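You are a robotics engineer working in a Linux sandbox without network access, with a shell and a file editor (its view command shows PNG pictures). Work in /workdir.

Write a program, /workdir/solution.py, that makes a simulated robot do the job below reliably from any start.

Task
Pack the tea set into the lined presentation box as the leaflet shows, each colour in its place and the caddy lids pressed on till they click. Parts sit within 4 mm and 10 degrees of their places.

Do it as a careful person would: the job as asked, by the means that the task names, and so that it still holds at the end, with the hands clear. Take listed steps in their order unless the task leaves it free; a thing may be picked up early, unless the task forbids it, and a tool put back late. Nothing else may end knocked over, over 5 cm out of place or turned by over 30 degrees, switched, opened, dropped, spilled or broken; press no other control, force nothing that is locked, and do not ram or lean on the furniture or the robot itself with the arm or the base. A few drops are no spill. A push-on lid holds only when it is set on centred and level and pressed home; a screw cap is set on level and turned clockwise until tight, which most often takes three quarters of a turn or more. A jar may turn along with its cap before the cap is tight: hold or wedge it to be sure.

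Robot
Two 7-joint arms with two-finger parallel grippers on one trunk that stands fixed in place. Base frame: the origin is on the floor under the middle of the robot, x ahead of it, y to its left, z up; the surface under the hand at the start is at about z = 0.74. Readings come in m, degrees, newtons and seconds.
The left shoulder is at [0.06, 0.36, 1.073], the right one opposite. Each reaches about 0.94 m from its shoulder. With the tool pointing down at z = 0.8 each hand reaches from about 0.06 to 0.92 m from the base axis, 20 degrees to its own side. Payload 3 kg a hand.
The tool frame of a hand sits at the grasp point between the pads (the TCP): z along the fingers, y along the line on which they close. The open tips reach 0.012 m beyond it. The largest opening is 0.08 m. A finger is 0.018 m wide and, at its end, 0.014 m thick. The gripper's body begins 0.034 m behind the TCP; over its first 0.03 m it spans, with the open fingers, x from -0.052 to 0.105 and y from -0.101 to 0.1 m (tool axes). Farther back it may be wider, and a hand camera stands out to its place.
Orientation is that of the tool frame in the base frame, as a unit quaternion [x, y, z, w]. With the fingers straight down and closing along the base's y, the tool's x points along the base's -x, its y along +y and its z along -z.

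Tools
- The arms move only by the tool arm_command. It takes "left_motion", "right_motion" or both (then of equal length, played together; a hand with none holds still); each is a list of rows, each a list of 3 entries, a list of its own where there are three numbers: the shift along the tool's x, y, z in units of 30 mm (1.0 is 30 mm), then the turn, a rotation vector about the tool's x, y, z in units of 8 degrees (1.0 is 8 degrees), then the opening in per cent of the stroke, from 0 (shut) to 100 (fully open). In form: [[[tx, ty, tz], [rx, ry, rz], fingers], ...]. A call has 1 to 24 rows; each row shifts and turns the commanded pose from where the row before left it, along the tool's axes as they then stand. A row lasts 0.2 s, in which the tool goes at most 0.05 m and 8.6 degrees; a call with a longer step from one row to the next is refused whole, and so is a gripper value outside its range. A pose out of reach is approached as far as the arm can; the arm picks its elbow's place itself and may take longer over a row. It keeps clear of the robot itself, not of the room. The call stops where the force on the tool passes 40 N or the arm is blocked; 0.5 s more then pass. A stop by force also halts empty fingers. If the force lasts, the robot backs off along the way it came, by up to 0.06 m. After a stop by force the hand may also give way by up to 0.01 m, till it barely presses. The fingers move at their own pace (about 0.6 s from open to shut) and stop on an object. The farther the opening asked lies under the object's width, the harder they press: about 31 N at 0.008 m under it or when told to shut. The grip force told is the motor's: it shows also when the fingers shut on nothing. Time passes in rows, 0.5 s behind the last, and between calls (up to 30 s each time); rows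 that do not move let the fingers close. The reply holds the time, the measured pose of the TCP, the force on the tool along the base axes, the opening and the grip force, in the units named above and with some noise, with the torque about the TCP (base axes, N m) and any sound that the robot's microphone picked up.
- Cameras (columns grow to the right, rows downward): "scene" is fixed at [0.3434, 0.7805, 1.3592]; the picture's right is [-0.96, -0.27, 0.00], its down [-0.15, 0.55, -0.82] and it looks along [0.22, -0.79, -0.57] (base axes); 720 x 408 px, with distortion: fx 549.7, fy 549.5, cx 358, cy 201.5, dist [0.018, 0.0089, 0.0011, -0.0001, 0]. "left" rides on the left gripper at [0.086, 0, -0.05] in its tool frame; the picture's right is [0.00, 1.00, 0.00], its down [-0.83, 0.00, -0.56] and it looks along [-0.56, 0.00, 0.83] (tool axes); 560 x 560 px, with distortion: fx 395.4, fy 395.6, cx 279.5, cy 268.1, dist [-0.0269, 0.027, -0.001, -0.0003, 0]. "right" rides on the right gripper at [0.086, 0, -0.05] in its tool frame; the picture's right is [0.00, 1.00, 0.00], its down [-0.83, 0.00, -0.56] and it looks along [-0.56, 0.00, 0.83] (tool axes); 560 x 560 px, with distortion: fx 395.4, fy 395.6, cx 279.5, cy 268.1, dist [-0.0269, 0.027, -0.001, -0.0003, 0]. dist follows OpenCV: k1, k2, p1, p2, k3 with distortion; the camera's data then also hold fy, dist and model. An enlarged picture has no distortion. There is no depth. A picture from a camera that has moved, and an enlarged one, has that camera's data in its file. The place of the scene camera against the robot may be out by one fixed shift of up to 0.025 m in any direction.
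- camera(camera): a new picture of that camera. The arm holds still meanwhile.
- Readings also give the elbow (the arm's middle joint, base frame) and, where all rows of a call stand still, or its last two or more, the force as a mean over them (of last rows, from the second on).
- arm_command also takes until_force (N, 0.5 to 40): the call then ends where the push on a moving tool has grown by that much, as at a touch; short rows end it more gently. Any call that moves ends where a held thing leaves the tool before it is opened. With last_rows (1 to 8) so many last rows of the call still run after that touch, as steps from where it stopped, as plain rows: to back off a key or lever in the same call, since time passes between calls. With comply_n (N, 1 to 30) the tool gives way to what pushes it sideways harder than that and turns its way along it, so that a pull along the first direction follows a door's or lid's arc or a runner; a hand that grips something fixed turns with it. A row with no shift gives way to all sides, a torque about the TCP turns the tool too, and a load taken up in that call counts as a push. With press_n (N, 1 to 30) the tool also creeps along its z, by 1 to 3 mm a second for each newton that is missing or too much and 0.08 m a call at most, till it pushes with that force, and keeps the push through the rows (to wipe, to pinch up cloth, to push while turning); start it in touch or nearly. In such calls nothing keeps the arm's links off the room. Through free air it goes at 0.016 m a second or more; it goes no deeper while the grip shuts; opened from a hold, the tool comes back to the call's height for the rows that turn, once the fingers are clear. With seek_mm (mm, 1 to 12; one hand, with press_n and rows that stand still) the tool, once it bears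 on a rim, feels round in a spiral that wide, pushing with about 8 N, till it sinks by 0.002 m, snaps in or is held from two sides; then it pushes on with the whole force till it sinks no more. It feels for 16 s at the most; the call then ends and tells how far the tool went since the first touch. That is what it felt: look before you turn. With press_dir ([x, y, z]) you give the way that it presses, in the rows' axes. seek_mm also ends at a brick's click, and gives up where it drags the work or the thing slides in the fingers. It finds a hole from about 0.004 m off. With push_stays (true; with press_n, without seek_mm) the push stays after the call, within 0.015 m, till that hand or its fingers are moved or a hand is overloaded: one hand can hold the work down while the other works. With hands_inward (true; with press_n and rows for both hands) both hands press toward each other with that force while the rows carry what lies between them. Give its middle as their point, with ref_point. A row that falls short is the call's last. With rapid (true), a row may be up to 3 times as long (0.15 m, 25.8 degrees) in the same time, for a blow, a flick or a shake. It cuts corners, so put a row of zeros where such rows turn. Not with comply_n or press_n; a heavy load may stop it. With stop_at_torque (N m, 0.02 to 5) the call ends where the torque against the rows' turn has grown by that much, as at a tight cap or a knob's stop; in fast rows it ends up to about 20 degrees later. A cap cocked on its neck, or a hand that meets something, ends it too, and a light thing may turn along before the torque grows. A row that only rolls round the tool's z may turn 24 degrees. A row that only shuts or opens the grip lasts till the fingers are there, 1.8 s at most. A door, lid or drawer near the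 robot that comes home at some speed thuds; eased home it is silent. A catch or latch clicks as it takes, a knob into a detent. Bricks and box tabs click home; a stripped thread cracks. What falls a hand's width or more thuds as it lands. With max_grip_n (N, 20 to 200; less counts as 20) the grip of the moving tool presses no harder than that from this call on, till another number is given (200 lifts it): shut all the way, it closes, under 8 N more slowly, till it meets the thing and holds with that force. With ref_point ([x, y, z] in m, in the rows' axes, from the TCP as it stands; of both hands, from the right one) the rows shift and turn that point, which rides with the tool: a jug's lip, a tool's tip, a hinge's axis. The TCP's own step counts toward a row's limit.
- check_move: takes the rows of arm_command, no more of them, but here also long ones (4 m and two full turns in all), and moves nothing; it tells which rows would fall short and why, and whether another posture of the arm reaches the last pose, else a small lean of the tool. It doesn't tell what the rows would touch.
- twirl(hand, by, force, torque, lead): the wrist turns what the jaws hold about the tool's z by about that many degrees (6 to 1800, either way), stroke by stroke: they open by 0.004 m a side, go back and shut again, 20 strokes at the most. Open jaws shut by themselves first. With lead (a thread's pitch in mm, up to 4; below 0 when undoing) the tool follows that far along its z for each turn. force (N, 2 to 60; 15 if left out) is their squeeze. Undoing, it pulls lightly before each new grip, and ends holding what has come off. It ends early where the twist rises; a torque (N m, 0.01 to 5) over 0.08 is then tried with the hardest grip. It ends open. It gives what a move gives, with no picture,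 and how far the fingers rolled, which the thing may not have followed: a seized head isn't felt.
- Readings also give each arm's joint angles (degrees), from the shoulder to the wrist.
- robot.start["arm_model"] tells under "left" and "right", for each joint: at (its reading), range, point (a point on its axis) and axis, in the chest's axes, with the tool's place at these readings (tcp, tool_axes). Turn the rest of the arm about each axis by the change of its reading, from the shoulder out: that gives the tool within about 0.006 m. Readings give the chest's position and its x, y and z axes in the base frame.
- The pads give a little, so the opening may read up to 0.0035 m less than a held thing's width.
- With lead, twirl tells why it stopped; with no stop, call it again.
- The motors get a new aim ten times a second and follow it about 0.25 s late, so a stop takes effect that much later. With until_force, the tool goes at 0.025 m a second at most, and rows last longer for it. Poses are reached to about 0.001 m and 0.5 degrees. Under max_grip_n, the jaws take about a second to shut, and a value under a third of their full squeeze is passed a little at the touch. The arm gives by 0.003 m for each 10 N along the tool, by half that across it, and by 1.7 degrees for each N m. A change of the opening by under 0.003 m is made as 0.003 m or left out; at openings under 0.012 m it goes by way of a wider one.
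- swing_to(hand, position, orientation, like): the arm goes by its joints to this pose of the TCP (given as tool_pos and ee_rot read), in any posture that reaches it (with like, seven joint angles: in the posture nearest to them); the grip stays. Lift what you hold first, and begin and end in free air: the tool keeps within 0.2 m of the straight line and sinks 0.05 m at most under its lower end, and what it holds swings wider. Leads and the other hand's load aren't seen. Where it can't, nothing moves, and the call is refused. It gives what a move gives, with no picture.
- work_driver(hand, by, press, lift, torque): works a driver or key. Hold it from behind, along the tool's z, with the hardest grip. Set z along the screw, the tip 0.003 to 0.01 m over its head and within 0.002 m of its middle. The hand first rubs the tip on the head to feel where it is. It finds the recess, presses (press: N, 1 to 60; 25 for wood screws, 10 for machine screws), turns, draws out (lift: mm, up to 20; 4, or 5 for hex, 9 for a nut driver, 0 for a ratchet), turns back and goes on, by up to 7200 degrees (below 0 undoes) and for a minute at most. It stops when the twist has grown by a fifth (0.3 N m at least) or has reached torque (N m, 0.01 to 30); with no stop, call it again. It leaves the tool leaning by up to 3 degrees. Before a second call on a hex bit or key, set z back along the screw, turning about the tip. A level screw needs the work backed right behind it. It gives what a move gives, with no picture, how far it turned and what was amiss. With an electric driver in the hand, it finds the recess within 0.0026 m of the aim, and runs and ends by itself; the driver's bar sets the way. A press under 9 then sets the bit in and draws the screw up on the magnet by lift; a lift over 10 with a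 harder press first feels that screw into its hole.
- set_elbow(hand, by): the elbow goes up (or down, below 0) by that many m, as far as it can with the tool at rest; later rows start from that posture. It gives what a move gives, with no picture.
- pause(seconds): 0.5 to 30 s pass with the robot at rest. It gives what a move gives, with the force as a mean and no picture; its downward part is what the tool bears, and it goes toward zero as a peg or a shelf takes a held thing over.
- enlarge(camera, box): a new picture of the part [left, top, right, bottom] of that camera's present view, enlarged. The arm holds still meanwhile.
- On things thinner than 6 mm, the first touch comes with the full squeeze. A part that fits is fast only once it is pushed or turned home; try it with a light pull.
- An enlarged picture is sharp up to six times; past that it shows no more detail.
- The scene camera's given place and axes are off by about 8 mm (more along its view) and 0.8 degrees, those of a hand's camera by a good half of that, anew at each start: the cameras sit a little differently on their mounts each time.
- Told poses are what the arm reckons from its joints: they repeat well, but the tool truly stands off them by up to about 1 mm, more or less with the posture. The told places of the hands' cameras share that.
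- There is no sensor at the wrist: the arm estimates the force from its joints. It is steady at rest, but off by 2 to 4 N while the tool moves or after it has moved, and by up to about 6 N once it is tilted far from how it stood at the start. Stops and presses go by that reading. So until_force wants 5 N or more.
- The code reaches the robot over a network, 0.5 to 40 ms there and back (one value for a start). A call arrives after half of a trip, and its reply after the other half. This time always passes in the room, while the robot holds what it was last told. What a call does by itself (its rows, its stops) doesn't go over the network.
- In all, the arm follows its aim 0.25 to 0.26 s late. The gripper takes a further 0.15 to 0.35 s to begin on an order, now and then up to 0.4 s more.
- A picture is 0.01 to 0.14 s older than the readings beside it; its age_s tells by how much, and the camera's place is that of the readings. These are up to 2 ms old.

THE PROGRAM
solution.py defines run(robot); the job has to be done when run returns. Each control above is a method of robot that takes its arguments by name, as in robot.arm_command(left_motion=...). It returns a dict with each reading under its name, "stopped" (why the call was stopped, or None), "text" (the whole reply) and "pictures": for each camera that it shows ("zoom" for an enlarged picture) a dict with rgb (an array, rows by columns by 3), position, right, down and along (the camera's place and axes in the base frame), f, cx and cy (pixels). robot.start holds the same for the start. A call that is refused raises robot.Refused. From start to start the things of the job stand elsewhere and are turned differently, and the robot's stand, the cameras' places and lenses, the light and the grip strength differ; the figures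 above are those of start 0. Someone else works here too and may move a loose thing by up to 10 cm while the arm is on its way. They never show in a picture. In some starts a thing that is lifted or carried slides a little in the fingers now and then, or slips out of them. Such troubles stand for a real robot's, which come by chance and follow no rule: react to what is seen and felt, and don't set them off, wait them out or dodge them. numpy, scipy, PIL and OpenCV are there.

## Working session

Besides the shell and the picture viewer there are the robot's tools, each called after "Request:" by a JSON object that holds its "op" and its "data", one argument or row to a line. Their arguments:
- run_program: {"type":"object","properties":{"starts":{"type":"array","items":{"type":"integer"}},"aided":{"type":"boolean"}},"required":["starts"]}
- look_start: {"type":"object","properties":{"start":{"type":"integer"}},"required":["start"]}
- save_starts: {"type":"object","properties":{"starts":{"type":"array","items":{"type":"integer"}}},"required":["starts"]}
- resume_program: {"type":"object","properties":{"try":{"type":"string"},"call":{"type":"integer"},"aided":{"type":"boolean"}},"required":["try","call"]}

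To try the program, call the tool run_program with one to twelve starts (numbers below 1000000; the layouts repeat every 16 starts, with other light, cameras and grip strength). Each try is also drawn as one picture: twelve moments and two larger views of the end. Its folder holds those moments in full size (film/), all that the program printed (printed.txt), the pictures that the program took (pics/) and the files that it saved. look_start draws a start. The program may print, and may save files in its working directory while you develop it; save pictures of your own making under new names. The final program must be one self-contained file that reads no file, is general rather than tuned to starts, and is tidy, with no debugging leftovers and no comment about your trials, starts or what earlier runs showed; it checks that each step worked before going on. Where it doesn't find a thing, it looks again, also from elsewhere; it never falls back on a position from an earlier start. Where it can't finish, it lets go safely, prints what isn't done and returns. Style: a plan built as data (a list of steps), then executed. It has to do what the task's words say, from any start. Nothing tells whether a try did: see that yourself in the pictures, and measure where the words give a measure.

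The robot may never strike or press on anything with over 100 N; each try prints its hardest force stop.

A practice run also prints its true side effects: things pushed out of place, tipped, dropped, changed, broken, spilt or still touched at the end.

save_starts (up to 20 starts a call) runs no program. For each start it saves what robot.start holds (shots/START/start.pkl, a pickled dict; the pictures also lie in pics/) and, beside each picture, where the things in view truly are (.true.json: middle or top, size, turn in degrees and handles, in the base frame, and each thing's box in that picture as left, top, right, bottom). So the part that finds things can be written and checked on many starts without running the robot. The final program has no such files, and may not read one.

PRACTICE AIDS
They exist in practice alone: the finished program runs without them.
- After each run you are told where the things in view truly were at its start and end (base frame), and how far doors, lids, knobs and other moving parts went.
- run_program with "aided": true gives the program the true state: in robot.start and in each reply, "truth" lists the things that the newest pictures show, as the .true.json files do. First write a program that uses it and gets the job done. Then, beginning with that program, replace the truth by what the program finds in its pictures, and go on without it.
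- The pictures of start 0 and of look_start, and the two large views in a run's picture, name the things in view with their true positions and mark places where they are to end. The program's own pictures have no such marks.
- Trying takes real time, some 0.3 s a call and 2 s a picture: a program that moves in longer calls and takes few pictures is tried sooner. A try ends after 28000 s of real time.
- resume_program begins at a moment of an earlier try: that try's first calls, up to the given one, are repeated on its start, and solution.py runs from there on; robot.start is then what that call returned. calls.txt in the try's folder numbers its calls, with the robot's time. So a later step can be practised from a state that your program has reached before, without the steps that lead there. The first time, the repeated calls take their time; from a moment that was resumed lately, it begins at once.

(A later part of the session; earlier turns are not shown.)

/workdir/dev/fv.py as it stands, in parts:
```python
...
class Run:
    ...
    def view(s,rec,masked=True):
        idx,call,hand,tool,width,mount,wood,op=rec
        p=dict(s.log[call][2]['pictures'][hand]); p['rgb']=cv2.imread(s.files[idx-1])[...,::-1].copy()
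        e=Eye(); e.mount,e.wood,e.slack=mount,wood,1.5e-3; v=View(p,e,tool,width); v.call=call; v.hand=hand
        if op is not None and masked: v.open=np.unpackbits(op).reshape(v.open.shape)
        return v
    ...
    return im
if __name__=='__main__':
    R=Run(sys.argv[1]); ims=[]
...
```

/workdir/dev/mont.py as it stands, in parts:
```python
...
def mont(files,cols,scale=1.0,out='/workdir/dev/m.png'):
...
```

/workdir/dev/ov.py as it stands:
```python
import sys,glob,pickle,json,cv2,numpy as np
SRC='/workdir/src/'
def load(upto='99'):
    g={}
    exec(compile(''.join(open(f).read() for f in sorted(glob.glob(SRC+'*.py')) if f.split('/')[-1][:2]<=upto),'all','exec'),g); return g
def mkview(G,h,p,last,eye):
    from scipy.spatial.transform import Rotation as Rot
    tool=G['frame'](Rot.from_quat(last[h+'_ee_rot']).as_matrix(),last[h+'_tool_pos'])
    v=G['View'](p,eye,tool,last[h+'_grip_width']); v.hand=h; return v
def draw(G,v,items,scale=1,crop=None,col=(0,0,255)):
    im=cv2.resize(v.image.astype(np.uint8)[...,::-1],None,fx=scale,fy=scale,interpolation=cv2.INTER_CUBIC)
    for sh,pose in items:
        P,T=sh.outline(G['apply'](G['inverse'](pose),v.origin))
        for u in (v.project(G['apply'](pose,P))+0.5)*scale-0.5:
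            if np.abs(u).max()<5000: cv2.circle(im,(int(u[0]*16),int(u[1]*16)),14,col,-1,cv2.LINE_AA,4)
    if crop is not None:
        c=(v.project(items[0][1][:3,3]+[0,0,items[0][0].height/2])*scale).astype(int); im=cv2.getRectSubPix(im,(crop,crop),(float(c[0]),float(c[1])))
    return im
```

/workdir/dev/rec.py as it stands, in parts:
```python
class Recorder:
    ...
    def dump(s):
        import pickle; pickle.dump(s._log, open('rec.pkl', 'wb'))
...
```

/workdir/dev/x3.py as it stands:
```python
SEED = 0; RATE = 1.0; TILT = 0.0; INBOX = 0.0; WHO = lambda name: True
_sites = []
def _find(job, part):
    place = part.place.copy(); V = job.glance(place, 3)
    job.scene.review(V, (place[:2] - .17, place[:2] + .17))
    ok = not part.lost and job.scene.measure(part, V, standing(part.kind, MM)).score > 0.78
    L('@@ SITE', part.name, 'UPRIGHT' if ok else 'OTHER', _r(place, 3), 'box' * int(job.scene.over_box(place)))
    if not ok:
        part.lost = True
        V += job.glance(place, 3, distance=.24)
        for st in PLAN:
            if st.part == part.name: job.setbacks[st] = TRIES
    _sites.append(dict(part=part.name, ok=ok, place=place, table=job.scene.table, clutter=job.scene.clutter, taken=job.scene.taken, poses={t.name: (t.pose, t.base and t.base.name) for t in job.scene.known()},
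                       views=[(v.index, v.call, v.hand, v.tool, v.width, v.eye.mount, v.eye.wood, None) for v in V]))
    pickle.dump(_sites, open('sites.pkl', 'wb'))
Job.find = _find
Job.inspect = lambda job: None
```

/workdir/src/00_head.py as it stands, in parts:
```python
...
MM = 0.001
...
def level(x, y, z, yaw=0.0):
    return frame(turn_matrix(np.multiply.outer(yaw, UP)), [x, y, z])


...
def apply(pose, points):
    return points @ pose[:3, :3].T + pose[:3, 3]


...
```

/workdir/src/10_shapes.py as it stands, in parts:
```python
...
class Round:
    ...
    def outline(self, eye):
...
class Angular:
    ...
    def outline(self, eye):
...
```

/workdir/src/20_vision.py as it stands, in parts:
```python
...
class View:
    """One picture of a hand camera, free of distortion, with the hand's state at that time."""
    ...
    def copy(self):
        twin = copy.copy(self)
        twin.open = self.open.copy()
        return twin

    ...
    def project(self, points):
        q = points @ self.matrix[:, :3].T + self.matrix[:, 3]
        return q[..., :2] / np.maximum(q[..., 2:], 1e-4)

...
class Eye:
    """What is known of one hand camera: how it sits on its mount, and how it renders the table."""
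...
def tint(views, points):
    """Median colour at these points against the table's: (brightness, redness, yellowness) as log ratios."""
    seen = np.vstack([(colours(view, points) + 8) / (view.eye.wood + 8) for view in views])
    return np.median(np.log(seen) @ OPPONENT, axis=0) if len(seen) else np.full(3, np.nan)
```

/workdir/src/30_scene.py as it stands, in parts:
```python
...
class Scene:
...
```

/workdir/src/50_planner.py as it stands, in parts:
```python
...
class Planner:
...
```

Request:
{"op": "run_program", "data": {
  "starts": [5,9,13,10]
}}

```text
start 5: the program ran to its end; ended at 7566 s after 3633 calls; force stops 0; side effects: none; picture: runs/024_start5/film.png
truly, at the start (base frame, m): lined presentation box middle [0.63, 0.0, 0.759], turned -90.0 degrees; tasting cup middle [0.631, 0.303, 0.754], turned -153.0 degrees; tasting cup middle [0.704, 0.211, 0.754], turned 93.0 degrees; tasting cup middle [0.536, 0.266, 0.754], turned -164.0 degrees; tasting cup middle [0.864, 0.298, 0.754], turned 134.0 degrees; tasting cup middle [0.402, 0.26, 0.754], turned -12.0 degrees; little teapot middle [0.73, 0.307, 0.765], turned -61.0 degrees; little teapot lid middle [0.785, 0.093, 0.754], turned -92.0 degrees; sharing pitcher middle [0.799, 0.034, 0.764], turned 179.0 degrees; tea strainer middle [0.794, -0.141, 0.75], turned 77.0 degrees; sample caddy middle [0.406, -0.151, 0.765], turned 160.0 degrees; sample caddy middle [0.437, -0.074, 0.765], turned -118.0 degrees; cup coaster middle [0.708, -0.235, 0.772], turned -95.0 degrees; cup coaster middle [0.706, -0.26, 0.772], turned -95.0 degrees; cup coaster middle [0.704, -0.284, 0.772], turned -95.0 degrees; cup coaster middle [0.702, -0.309, 0.772], turned -95.0 degrees
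truly, at the end (base frame, m): lined presentation box middle [0.63, 0.0, 0.759], turned -90.0 degrees; tasting cup middle [0.618, 0.129, 0.764], turned 36.0 degrees; tasting cup middle [0.617, 0.064, 0.764], turned -134.0 degrees; tasting cup middle [0.69, 0.188, 0.758], turned 118.0 degrees; tasting cup middle [0.557, 0.128, 0.764], turned -161.0 degrees; tasting cup middle [0.624, 0.126, 0.788], turned 82.0 degrees; tasting cup middle [0.557, 0.001, 0.764], turned 8.0 degrees; little teapot middle [0.689, 0.135, 0.782], turned -33.0 degrees; little teapot lid middle [0.785, 0.093, 0.754], turned -92.0 degrees; sharing pitcher middle [0.692, -0.063, 0.774], turned -180.0 degrees; tea strainer middle [0.794, -0.141, 0.75], turned 77.0 degrees; sample caddy middle [0.429, -0.219, 0.763], turned -161.0 degrees; sample caddy middle [0.694, -0.129, 0.775], turned 173.0 degrees; cup coaster middle [0.623, -0.147, 0.776], turned -90.0 degrees; cup coaster middle [0.622, -0.061, 0.777], turned -90.0 degrees; cup coaster middle [0.623, -0.111, 0.777], turned -90.0 degrees
the pitcher slipped out of the fingers
the teapot slipped out of the fingers
the red caddy slipped out of the fingers
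the green caddy slipped out of the fingers
the green lid slipped out of the fingers
the green cup slipped out of the fingers
the white cup slipped out of the fingers
the yellow cup slipped out of the fingers
the blue cup slipped out of the fingers
the pink cup slipped out of the fingers
the black cup slipped out of the fingers
the scoop slipped out of the fingers
the coaster 1 slipped out of the fingers
the coaster 2 slipped out of the fingers
the coaster 3 slipped out of the fingers
the coaster 3 did not go in
the coaster 3 did not go in
the coaster 3 did not go in
the hand did not get to where it was sent
the hand did not get to where it was sent
the coaster 4 is not where it was
Not done: pitcher, teapot, strainer, pot lid, red caddy, red lid, green lid, white cup, blue cup, pink cup, scoop, coaster 2, coaster 4

start 9: the program ran to its end; ended at 6853 s after 3313 calls; force stops 0; side effects: none; picture: runs/024_start9/film.png
truly, at the start (base frame, m): lined presentation box middle [0.63, 0.1, 0.759], turned -90.0 degrees; tasting cup middle [0.786, 0.153, 0.754], turned -27.0 degrees; tasting cup middle [0.384, 0.188, 0.754], turned 96.0 degrees; tasting cup middle [0.64, 0.398, 0.754], turned 132.0 degrees; tasting cup middle [0.409, 0.098, 0.754], turned -78.0 degrees; tasting cup middle [0.534, 0.335, 0.754], turned -140.0 degrees; tasting cup middle [0.69, 0.316, 0.754], turned -109.0 degrees; little teapot middle [0.826, 0.4, 0.765], turned 57.0 degrees; little teapot lid middle [0.462, 0.176, 0.754], turned -111.0 degrees; sharing pitcher middle [0.795, 0.251, 0.764], turned 165.0 degrees; tea strainer middle [0.858, -0.186, 0.75], turned -116.0 degrees; sample caddy middle [0.476, 0.02, 0.765], turned -88.0 degrees; sample caddy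 middle [0.511, -0.153, 0.765], turned -167.0 degrees; cup coaster middle [0.722, -0.146, 0.772], turned -98.0 degrees; cup coaster middle [0.719, -0.171, 0.772], turned -98.0 degrees; cup coaster middle [0.715, -0.196, 0.772], turned -98.0 degrees
truly, at the end (base frame, m): lined presentation box middle [0.63, 0.1, 0.759], turned -90.0 degrees; tasting cup middle [0.617, 0.229, 0.764], turned -1.0 degrees; tasting cup middle [0.618, 0.165, 0.764], turned 66.0 degrees; tasting cup middle [0.631, 0.287, 0.759], turned 137.0 degrees; tasting cup middle [0.556, 0.229, 0.764], turned 154.0 degrees; tasting cup middle [0.556, 0.163, 0.764], turned -55.0 degrees; tasting cup middle [0.622, 0.201, 0.79], turned -87.0 degrees; little teapot middle [0.844, 0.346, 0.767], turned 13.0 degrees; little teapot lid middle [0.462, 0.176, 0.754], turned -111.0 degrees; sharing pitcher middle [0.696, 0.038, 0.774], turned -179.0 degrees; tea strainer middle [0.898, -0.235, 0.75], turned -160.0 degrees; sample caddy middle [0.694, 0.23, 0.775], turned -54.0 degrees; sample caddy middle [0.528, -0.128, 0.763], turned 108.0 degrees; cup coaster middle [0.723, -0.142, 0.772], turned -98.0 degrees; cup coaster middle [0.701, -0.145, 0.783], turned -98.0 degrees; bamboo tea scoop middle [0.678, -0.032, 0.797], turned -94.0 degrees
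the pitcher slipped out of the fingers
the teapot slipped out of the fingers
the strainer slipped out of the fingers
the red caddy slipped out of the fingers
the green caddy slipped out of the fingers
the red lid slipped out of the fingers
the green cup slipped out of the fingers
the white cup slipped out of the fingers
the yellow cup slipped out of the fingers
the blue cup slipped out of the fingers
the pink cup slipped out of the fingers
the black cup slipped out of the fingers
the scoop slipped out of the fingers
the coaster 1 slipped out of the fingers
the coaster 2 could not be gripped
the coaster 3 slipped out of the fingers
the coaster 4 slipped out of the fingers
Not done: teapot, strainer, pot lid, green caddy, green lid, yellow cup, pink cup, black cup, scoop, coaster 1, coaster 2

start 13: the program ran to its end; ended at 5463 s after 2645 calls; force stops 0; side effects: none; picture: runs/024_start13/film.png
truly, at the start (base frame, m): lined presentation box middle [0.63, 0.0, 0.759], turned -90.0 degrees; tasting cup middle [0.531, 0.317, 0.754], turned -15.0 degrees; tasting cup middle [0.44, 0.133, 0.754], turned -175.0 degrees; tasting cup middle [0.66, 0.293, 0.754], turned -127.0 degrees; tasting cup middle [0.381, 0.228, 0.754], turned 55.0 degrees; tasting cup middle [0.698, 0.212, 0.754], turned 99.0 degrees; tasting cup middle [0.537, 0.219, 0.754], turned 116.0 degrees; little teapot middle [0.79, 0.311, 0.765], turned -21.0 degrees; little teapot lid middle [0.801, 0.046, 0.754], turned 112.0 degrees; sharing pitcher middle [0.783, 0.2, 0.764], turned -1.0 degrees; tea strainer middle [0.797, -0.065, 0.75], turned 87.0 degrees; sample caddy middle [0.384, -0.065, 0.765], turned -12.0 degrees; sample caddy middle [0.468, -0.126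, 0.765], turned 175.0 degrees; cup coaster middle [0.614, -0.203, 0.772], turned -84.0 degrees; cup coaster middle [0.617, -0.227, 0.772], turned -84.0 degrees; cup coaster middle [0.62, -0.252, 0.772], turned -84.0 degrees
truly, at the end (base frame, m): lined presentation box middle [0.63, 0.001, 0.759], turned -90.0 degrees; tasting cup middle [0.617, 0.131, 0.764], turned -18.0 degrees; tasting cup middle [0.619, 0.065, 0.764], turned -174.0 degrees; tasting cup middle [0.616, 0.0, 0.764], turned -117.0 degrees; tasting cup middle [0.556, 0.128, 0.764], turned -114.0 degrees; tasting cup middle [0.556, 0.066, 0.764], turned 59.0 degrees; tasting cup middle [0.557, 0.001, 0.764], turned 86.0 degrees; little teapot middle [0.769, 0.114, 0.766], turned 65.0 degrees; little teapot lid middle [0.801, 0.046, 0.754], turned 112.0 degrees; sharing pitcher middle [0.694, -0.061, 0.774], turned -180.0 degrees; tea strainer middle [0.695, -0.061, 0.796], turned 107.0 degrees; sample caddy middle [0.477, 0.059, 0.763], turned -1.0 degrees; sample caddy middle [0.695, -0.131, 0.775], turned 80.0 degrees; cup coaster middle [0.622, -0.062, 0.777], turned -90.0 degrees; cup coaster middle [0.621, -0.093, 0.767], turned 89.0 degrees; cup coaster middle [0.612, -0.216, 0.759], turned 70.0 degrees
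the pitcher could not be gripped
the pitcher slipped out of the fingers
the teapot slipped out of the fingers
the strainer slipped out of the fingers
the red caddy slipped out of the fingers
the green caddy slipped out of the fingers
the green lid slipped out of the fingers
the green cup slipped out of the fingers
the white cup slipped out of the fingers
the pink cup slipped out of the fingers
the black cup slipped out of the fingers
the scoop slipped out of the fingers
the coaster 1 slipped out of the fingers
the coaster 2 slipped out of the fingers
the coaster 3 slipped out of the fingers
the coaster 4 slipped out of the fingers
Not done: teapot, pot lid, red caddy, red lid, white cup, pink cup, coaster 2, coaster 3, coaster 4

start 10: the program ran to its end; ended at 7809 s after 4041 calls; force stops 5, the hardest at 42 N; side effects: none; picture: runs/024_start10/film.png
truly, at the start (base frame, m): lined presentation box middle [0.63, 0.0, 0.759], turned -90.0 degrees; tasting cup middle [0.437, 0.126, 0.754], turned -138.0 degrees; tasting cup middle [0.449, 0.236, 0.754], turned -76.0 degrees; tasting cup middle [0.679, 0.258, 0.754], turned 86.0 degrees; tasting cup middle [0.562, 0.22, 0.754], turned -9.0 degrees; tasting cup middle [0.773, 0.215, 0.754], turned -104.0 degrees; tasting cup middle [0.603, 0.303, 0.754], turned 0.0 degrees; little teapot middle [0.88, 0.3, 0.765], turned -80.0 degrees; little teapot lid middle [0.793, 0.145, 0.754], turned -115.0 degrees; sharing pitcher middle [0.8, 0.064, 0.764], turned -179.0 degrees; tea strainer middle [0.787, -0.099, 0.75], turned 93.0 degrees; sample caddy middle [0.372, -0.125, 0.765], turned -4.0 degrees; sample caddy middle [0.452, -0.204, 0.765], turned -18.0 degrees; cup coaster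 middle [0.597, -0.217, 0.772], turned -89.0 degrees; cup coaster middle [0.598, -0.242, 0.772], turned -89.0 degrees; cup coaster middle [0.598, -0.267, 0.772], turned -89.0 degrees
truly, at the end (base frame, m): lined presentation box middle [0.63, 0.0, 0.759], turned -90.0 degrees; tasting cup middle [0.495, 0.121, 0.754], turned -135.0 degrees; tasting cup middle [0.549, 0.128, 0.769], turned -35.0 degrees; tasting cup middle [0.663, 0.259, 0.754], turned -94.0 degrees; tasting cup middle [0.505, 0.276, 0.754], turned -4.0 degrees; tasting cup middle [0.552, 0.062, 0.767], turned -100.0 degrees; tasting cup middle [0.556, -0.001, 0.764], turned -30.0 degrees; little teapot middle [0.693, 0.037, 0.775], turned -90.0 degrees; little teapot lid middle [0.761, 0.076, 0.758], turned -74.0 degrees; sharing pitcher middle [0.695, -0.06, 0.781], turned -179.0 degrees; tea strainer middle [0.787, -0.099, 0.75], turned 93.0 degrees; sample caddy middle [0.695, 0.131, 0.775], turned 74.0 degrees; sample caddy middle [0.646, -0.104, 0.787], turned 0.0 degrees; cup coaster middle [0.596, -0.214, 0.772], turned -89.0 degrees; cup coaster middle [0.69, -0.127, 0.778], turned -14.0 degrees; cup coaster middle [0.583, -0.132, 0.767], turned 107.0 degrees
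the pitcher slipped out of the fingers
the teapot slipped out of the fingers
the pot lid slipped out of the fingers
the red caddy slipped out of the fingers
the green caddy slipped out of the fingers
the red lid slipped out of the fingers
the green cup could not be gripped
the white cup slipped out of the fingers
the yellow cup slipped out of the fingers
the blue cup slipped out of the fingers
the pink cup slipped out of the fingers
the black cup slipped out of the fingers
there is no way to take the blue cup
there is no way to take the blue cup
there is no way to take the black cup
there is no way to take the black cup
the scoop slipped out of the fingers
the coaster 1 could not be gripped
the hand met something on its way
the hand met something on its way
the hand met something on its way
the hand met something on its way
the coaster 2 did not go in
the hand met something on its way
the hand met something on its way
the coaster 3 slipped out of the fingers
the coaster 4 slipped out of the fingers
Not done: pitcher, strainer, pot lid, green caddy, green lid, green cup, white cup, yellow cup, blue cup, pink cup, black cup, scoop, coaster 1, coaster 2, coaster 3, coaster 4
```

```bash
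cd /workdir; for s in 5 9 13 10; do grep "@@ SITE" runs/024_start$s/log.txt | awk '{$2="";$3="";$4=""; print}' | cut -c1-60 | sed 's/\[[^]]*\]//' | uniq -f1 -c | tr -s ' ' | tr '\n' ';' | cut -c1-900; echo; done; grep -c SITE runs/024_start5/log.txt; du -sh runs/024*
```

```text
 24 56 pitcher OTHER box; 24 402 teapot OTHER box; 24 723 red caddy OTHER ; 1 1049 green caddy UPRIGHT box; 24 1077 green lid OTHER box; 1 1400 green cup OTHER box; 1 1413 green cup UPRIGHT ; 24 1445 white cup OTHER box; 1 1767 yellow cup UPRIGHT ; 24 1795 blue cup OTHER box; 24 2119 pink cup OTHER box; 1 2439 black cup OTHER ; 1 2453 black cup UPRIGHT ; 24 2482 scoop OTHER box; 1 2808 coaster 1 UPRIGHT box; 24 2837 coaster 2 OTHER ; 1 3157 coaster 3 UPRIGHT box; 24 3324 coaster 4 OTHER box;

 1 54 pitcher UPRIGHT box; 24 82 teapot OTHER ; 24 427 strainer OTHER ; 1 817 red caddy UPRIGHT box; 24 845 green caddy OTHER ; 1 1168 red lid UPRIGHT box; 1 1201 green cup OTHER ; 1 1214 green cup UPRIGHT ; 1 1244 white cup UPRIGHT box; 24 1272 yellow cup OTHER box; 1 1597 blue cup UPRIGHT box; 1 1627 pink cup OTHER box; 23 1640 pink cup OTHER ; 24 1953 black cup OTHER box; 24 2278 scoop OTHER box; 4 2601 coaster 1 OTHER box; 20 2653 coaster 1 OTHER ; 24 2918 coaster 2 OTHER ; 1 3238 coaster 3 UPRIGHT ; 1 3268 coaster 4 UPRIGHT ;

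 2 50 pitcher UPRIGHT ; 24 95 teapot OTHER ; 1 441 strainer UPRIGHT box; 24 473 red caddy OTHER box; 1 820 green caddy UPRIGHT box; 1 847 green lid UPRIGHT ; 1 884 green cup UPRIGHT ; 24 913 white cup OTHER box; 24 1265 pink cup OTHER box; 1 1609 black cup UPRIGHT box; 1 1637 scoop UPRIGHT ; 1 1664 coaster 1 UPRIGHT ; 24 1691 coaster 2 OTHER box; 24 2012 coaster 3 OTHER ; 24 2336 coaster 4 OTHER box;

 24 56 pitcher OTHER box; 1 403 teapot UPRIGHT ; 24 443 pot lid OTHER box; 1 786 red caddy UPRIGHT box; 24 818 green caddy OTHER box; 1 1252 red lid UPRIGHT ; 24 1296 green cup OTHER ; 1 1619 white cup OTHER box; 23 1632 white cup OTHER ; 24 1956 yellow cup OTHER box; 1 2277 blue cup UPRIGHT box; 17 2292 pink cup OTHER box; 7 2513 pink cup OTHER ; 1 2614 black cup UPRIGHT box; 1 2621 blue cup UPRIGHT box; 1 2630 black cup UPRIGHT box; 24 2645 scoop OTHER ; 24 2964 coaster 1 OTHER ; 24 3411 coaster 3 OTHER box; 24 3731 coaster 4 OTHER box;

248
838M	runs/024_start10
443M	runs/024_start13
774M	runs/024_start5
545M	runs/024_start9
```

```bash
cd /workdir/dev; export OMP_NUM_THREADS=1 OPENBLAS_NUM_THREADS=1; cat > sites.py <<'E'
"""first site of each drop -> sites/NN.pkl (with pictures)"""
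from fv import *
import os
os.makedirs('sites',exist_ok=True)
for r in sys.argv[1:]:
    R=Run(r); seen=set()
    for s in pickle.load(open(R.d+'/sites.pkl','rb')):
        if s['ok'] or s['part'] in seen: continue
        seen.add(s['part']); V=[]
        for rec in s['views']:
            idx,call,hand,tool,width,mount,wood,op=rec
            p=dict(R.log[call][2]['pictures'][hand]); p['rgb']=cv2.imread(R.files[idx-1])[...,::-1].copy(); V.append((p,hand,tool,width,mount,wood))
        s['views']=V; pickle.dump(s,open('sites/%s_%s.pkl'%(r.replace('_start','-'),s['part'].replace(' ','')),'wb'))
E
python3 sites.py 024_start5 024_start9 024_start13 024_start10; ls sites | wc -l
cat > sl.py <<'E'
from ov import *; from mont import mont
G=load('30'); globals().update(G)
def site(f):
    s=pickle.load(open(f if f.endswith('pkl') else 'sites/%s.pkl'%f,'rb')); S=Scene(); S.table,S.clutter,S.taken=s['table'],s['clutter'],s['taken']
    for t in [S.box,S.leaflet,S.rack,*S.parts.values()]:
        if t.name in s['poses']: t.pose,t.lost=s['poses'][t.name][0],False; b=s['poses'][t.name][1]; t.base=b and S[b]
    V=[]; eyes={}
    for p,hand,tool,width,mount,wood in s['views']:
        e=eyes.setdefault(hand,Eye()); e.mount,e.wood,e.slack=mount,wood,1.5e-3; V.append(View(p,e,tool,width))
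    part=S[s['part']]; part.pose=level(*s['place']); part.lost=True
    return S,part,V
if __name__=='__main__':
    ims=[]
    for f in sorted(glob.glob('sites/%s*.pkl'%sys.argv[1])):
        S,part,V=site(f); im=cv2.resize(V[0].image[40:440,80:480].astype(np.uint8)[...,::-1],(300,300),interpolation=cv2.INTER_AREA); cv2.putText(im,f[10:-4],(4,14),0,.5,(255,0,0),2); ims.append(im)
    mont(ims,6,1,'a.png')
E
python3 sl.py 024-[59]
```

```text
40
```

View /workdir/dev/a.png

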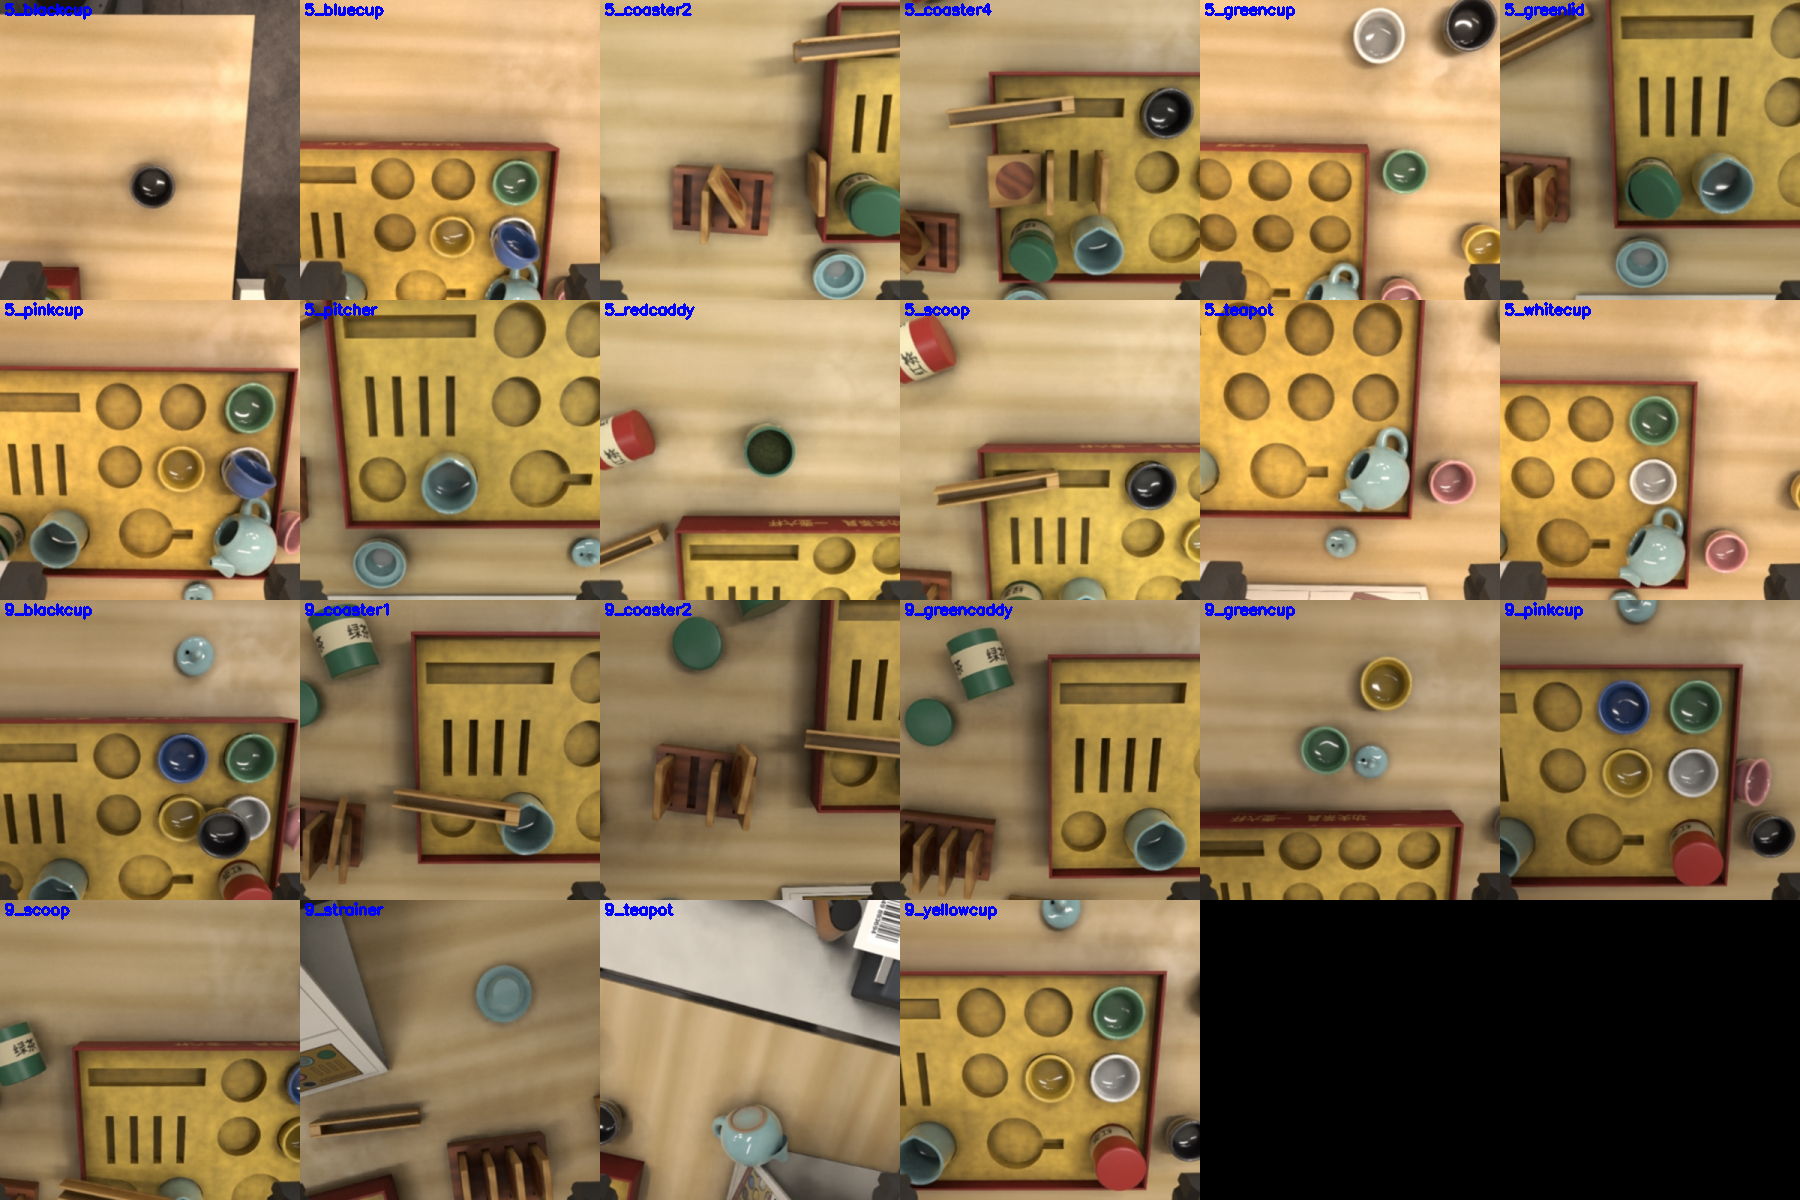

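```bash
cd /workdir/dev; export OMP_NUM_THREADS=1 OPENBLAS_NUM_THREADS=1; python3 sl.py 024-1; rm -rf ../runs/024_start*/pics; df -h /workdir | tail -1
```

```text
/dev/vda        252G  5.8G   76G   8% /
```

View /workdir/dev/a.png

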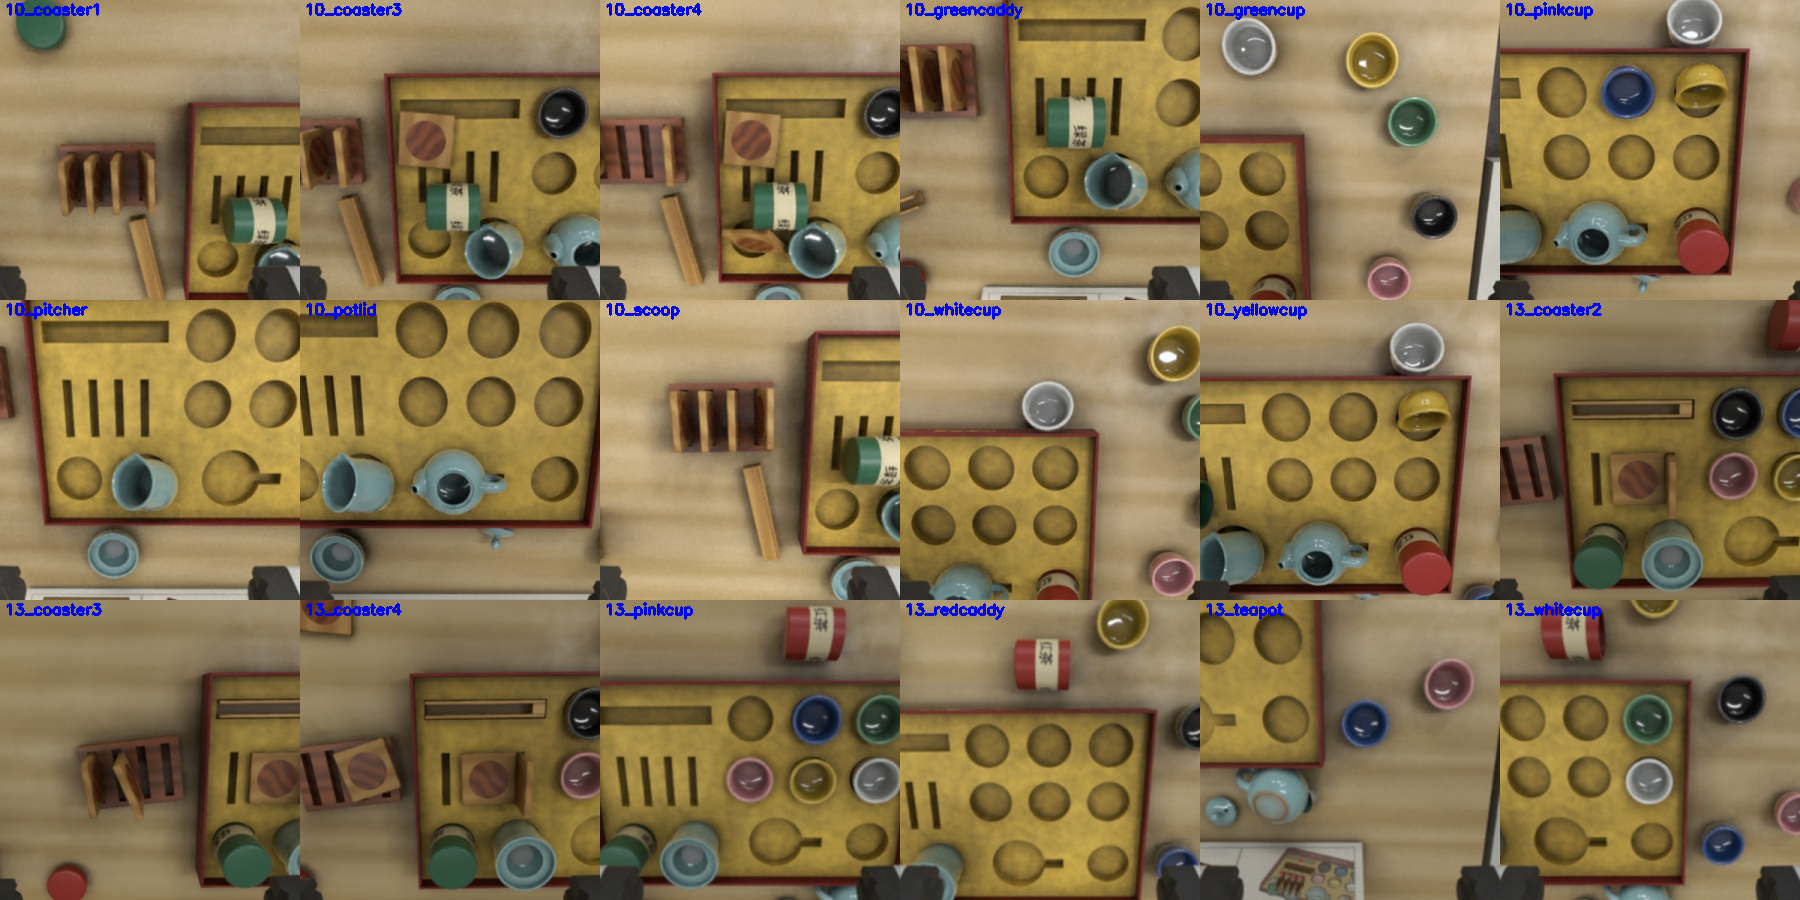

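```bash
cd /workdir/dev; export OMP_NUM_THREADS=1 OPENBLAS_NUM_THREADS=1; python3 - <<'E'
from sl import *
import time
ims=[]
def crop(name,k,c,ext=130):
    S,part,V=site(name); v=V[k]; u=v.project(np.array(c)); ims.append(cv2.resize(cv2.getRectSubPix(v.image.astype(np.uint8)[...,::-1].copy(),(ext*2,ext*2),tuple(map(float,u))),(400,400),interpolation=cv2.INTER_CUBIC))
crop('024-5_scoop',3,(.555,-.15,.775)); crop('024-5_scoop',4,(.555,-.15,.775)); crop('024-9_scoop',3,(.678,-.032,.797)); crop('024-9_scoop',4,(.678,-.032,.797))
crop('024-9_strainer',0,(.898,-.235,.75),60); crop('024-9_teapot',3,(.844,.346,.767),90); crop('024-10_yellowcup',3,(.549,.128,.769),70); crop('024-13_redcaddy',4,(.477,.059,.763),80)
mont(ims,4,1,'a.png')
for k in ('CUP','TEAPOT','COASTER','SCOOP','CADDY'):
    t=time.time()
    for i in range(100): G[k].shape.outline(np.array([.1,.1,.3]))
    print(k,(time.time()-t)*10,'ms',len(G[k].shape.outline(np.array([.1,.1,.3]))[0]))
S,part,V=site('024-10_yellowcup'); print('lining',tint(V,apply(S.box.pose,np.array([[x,y,24] for x in (-96,-32,32) for y in (-43,25)])*MM)))
E
```

```text
CUP 0.40857791900634766 ms 120
TEAPOT 1.9234585762023926 ms 185
COASTER 0.6593155860900879 ms 178
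SCOOP 0.5553889274597168 ms 248
CADDY 0.35876035690307617 ms 114
lining [-0.0268825   0.03814     0.40113938]
```

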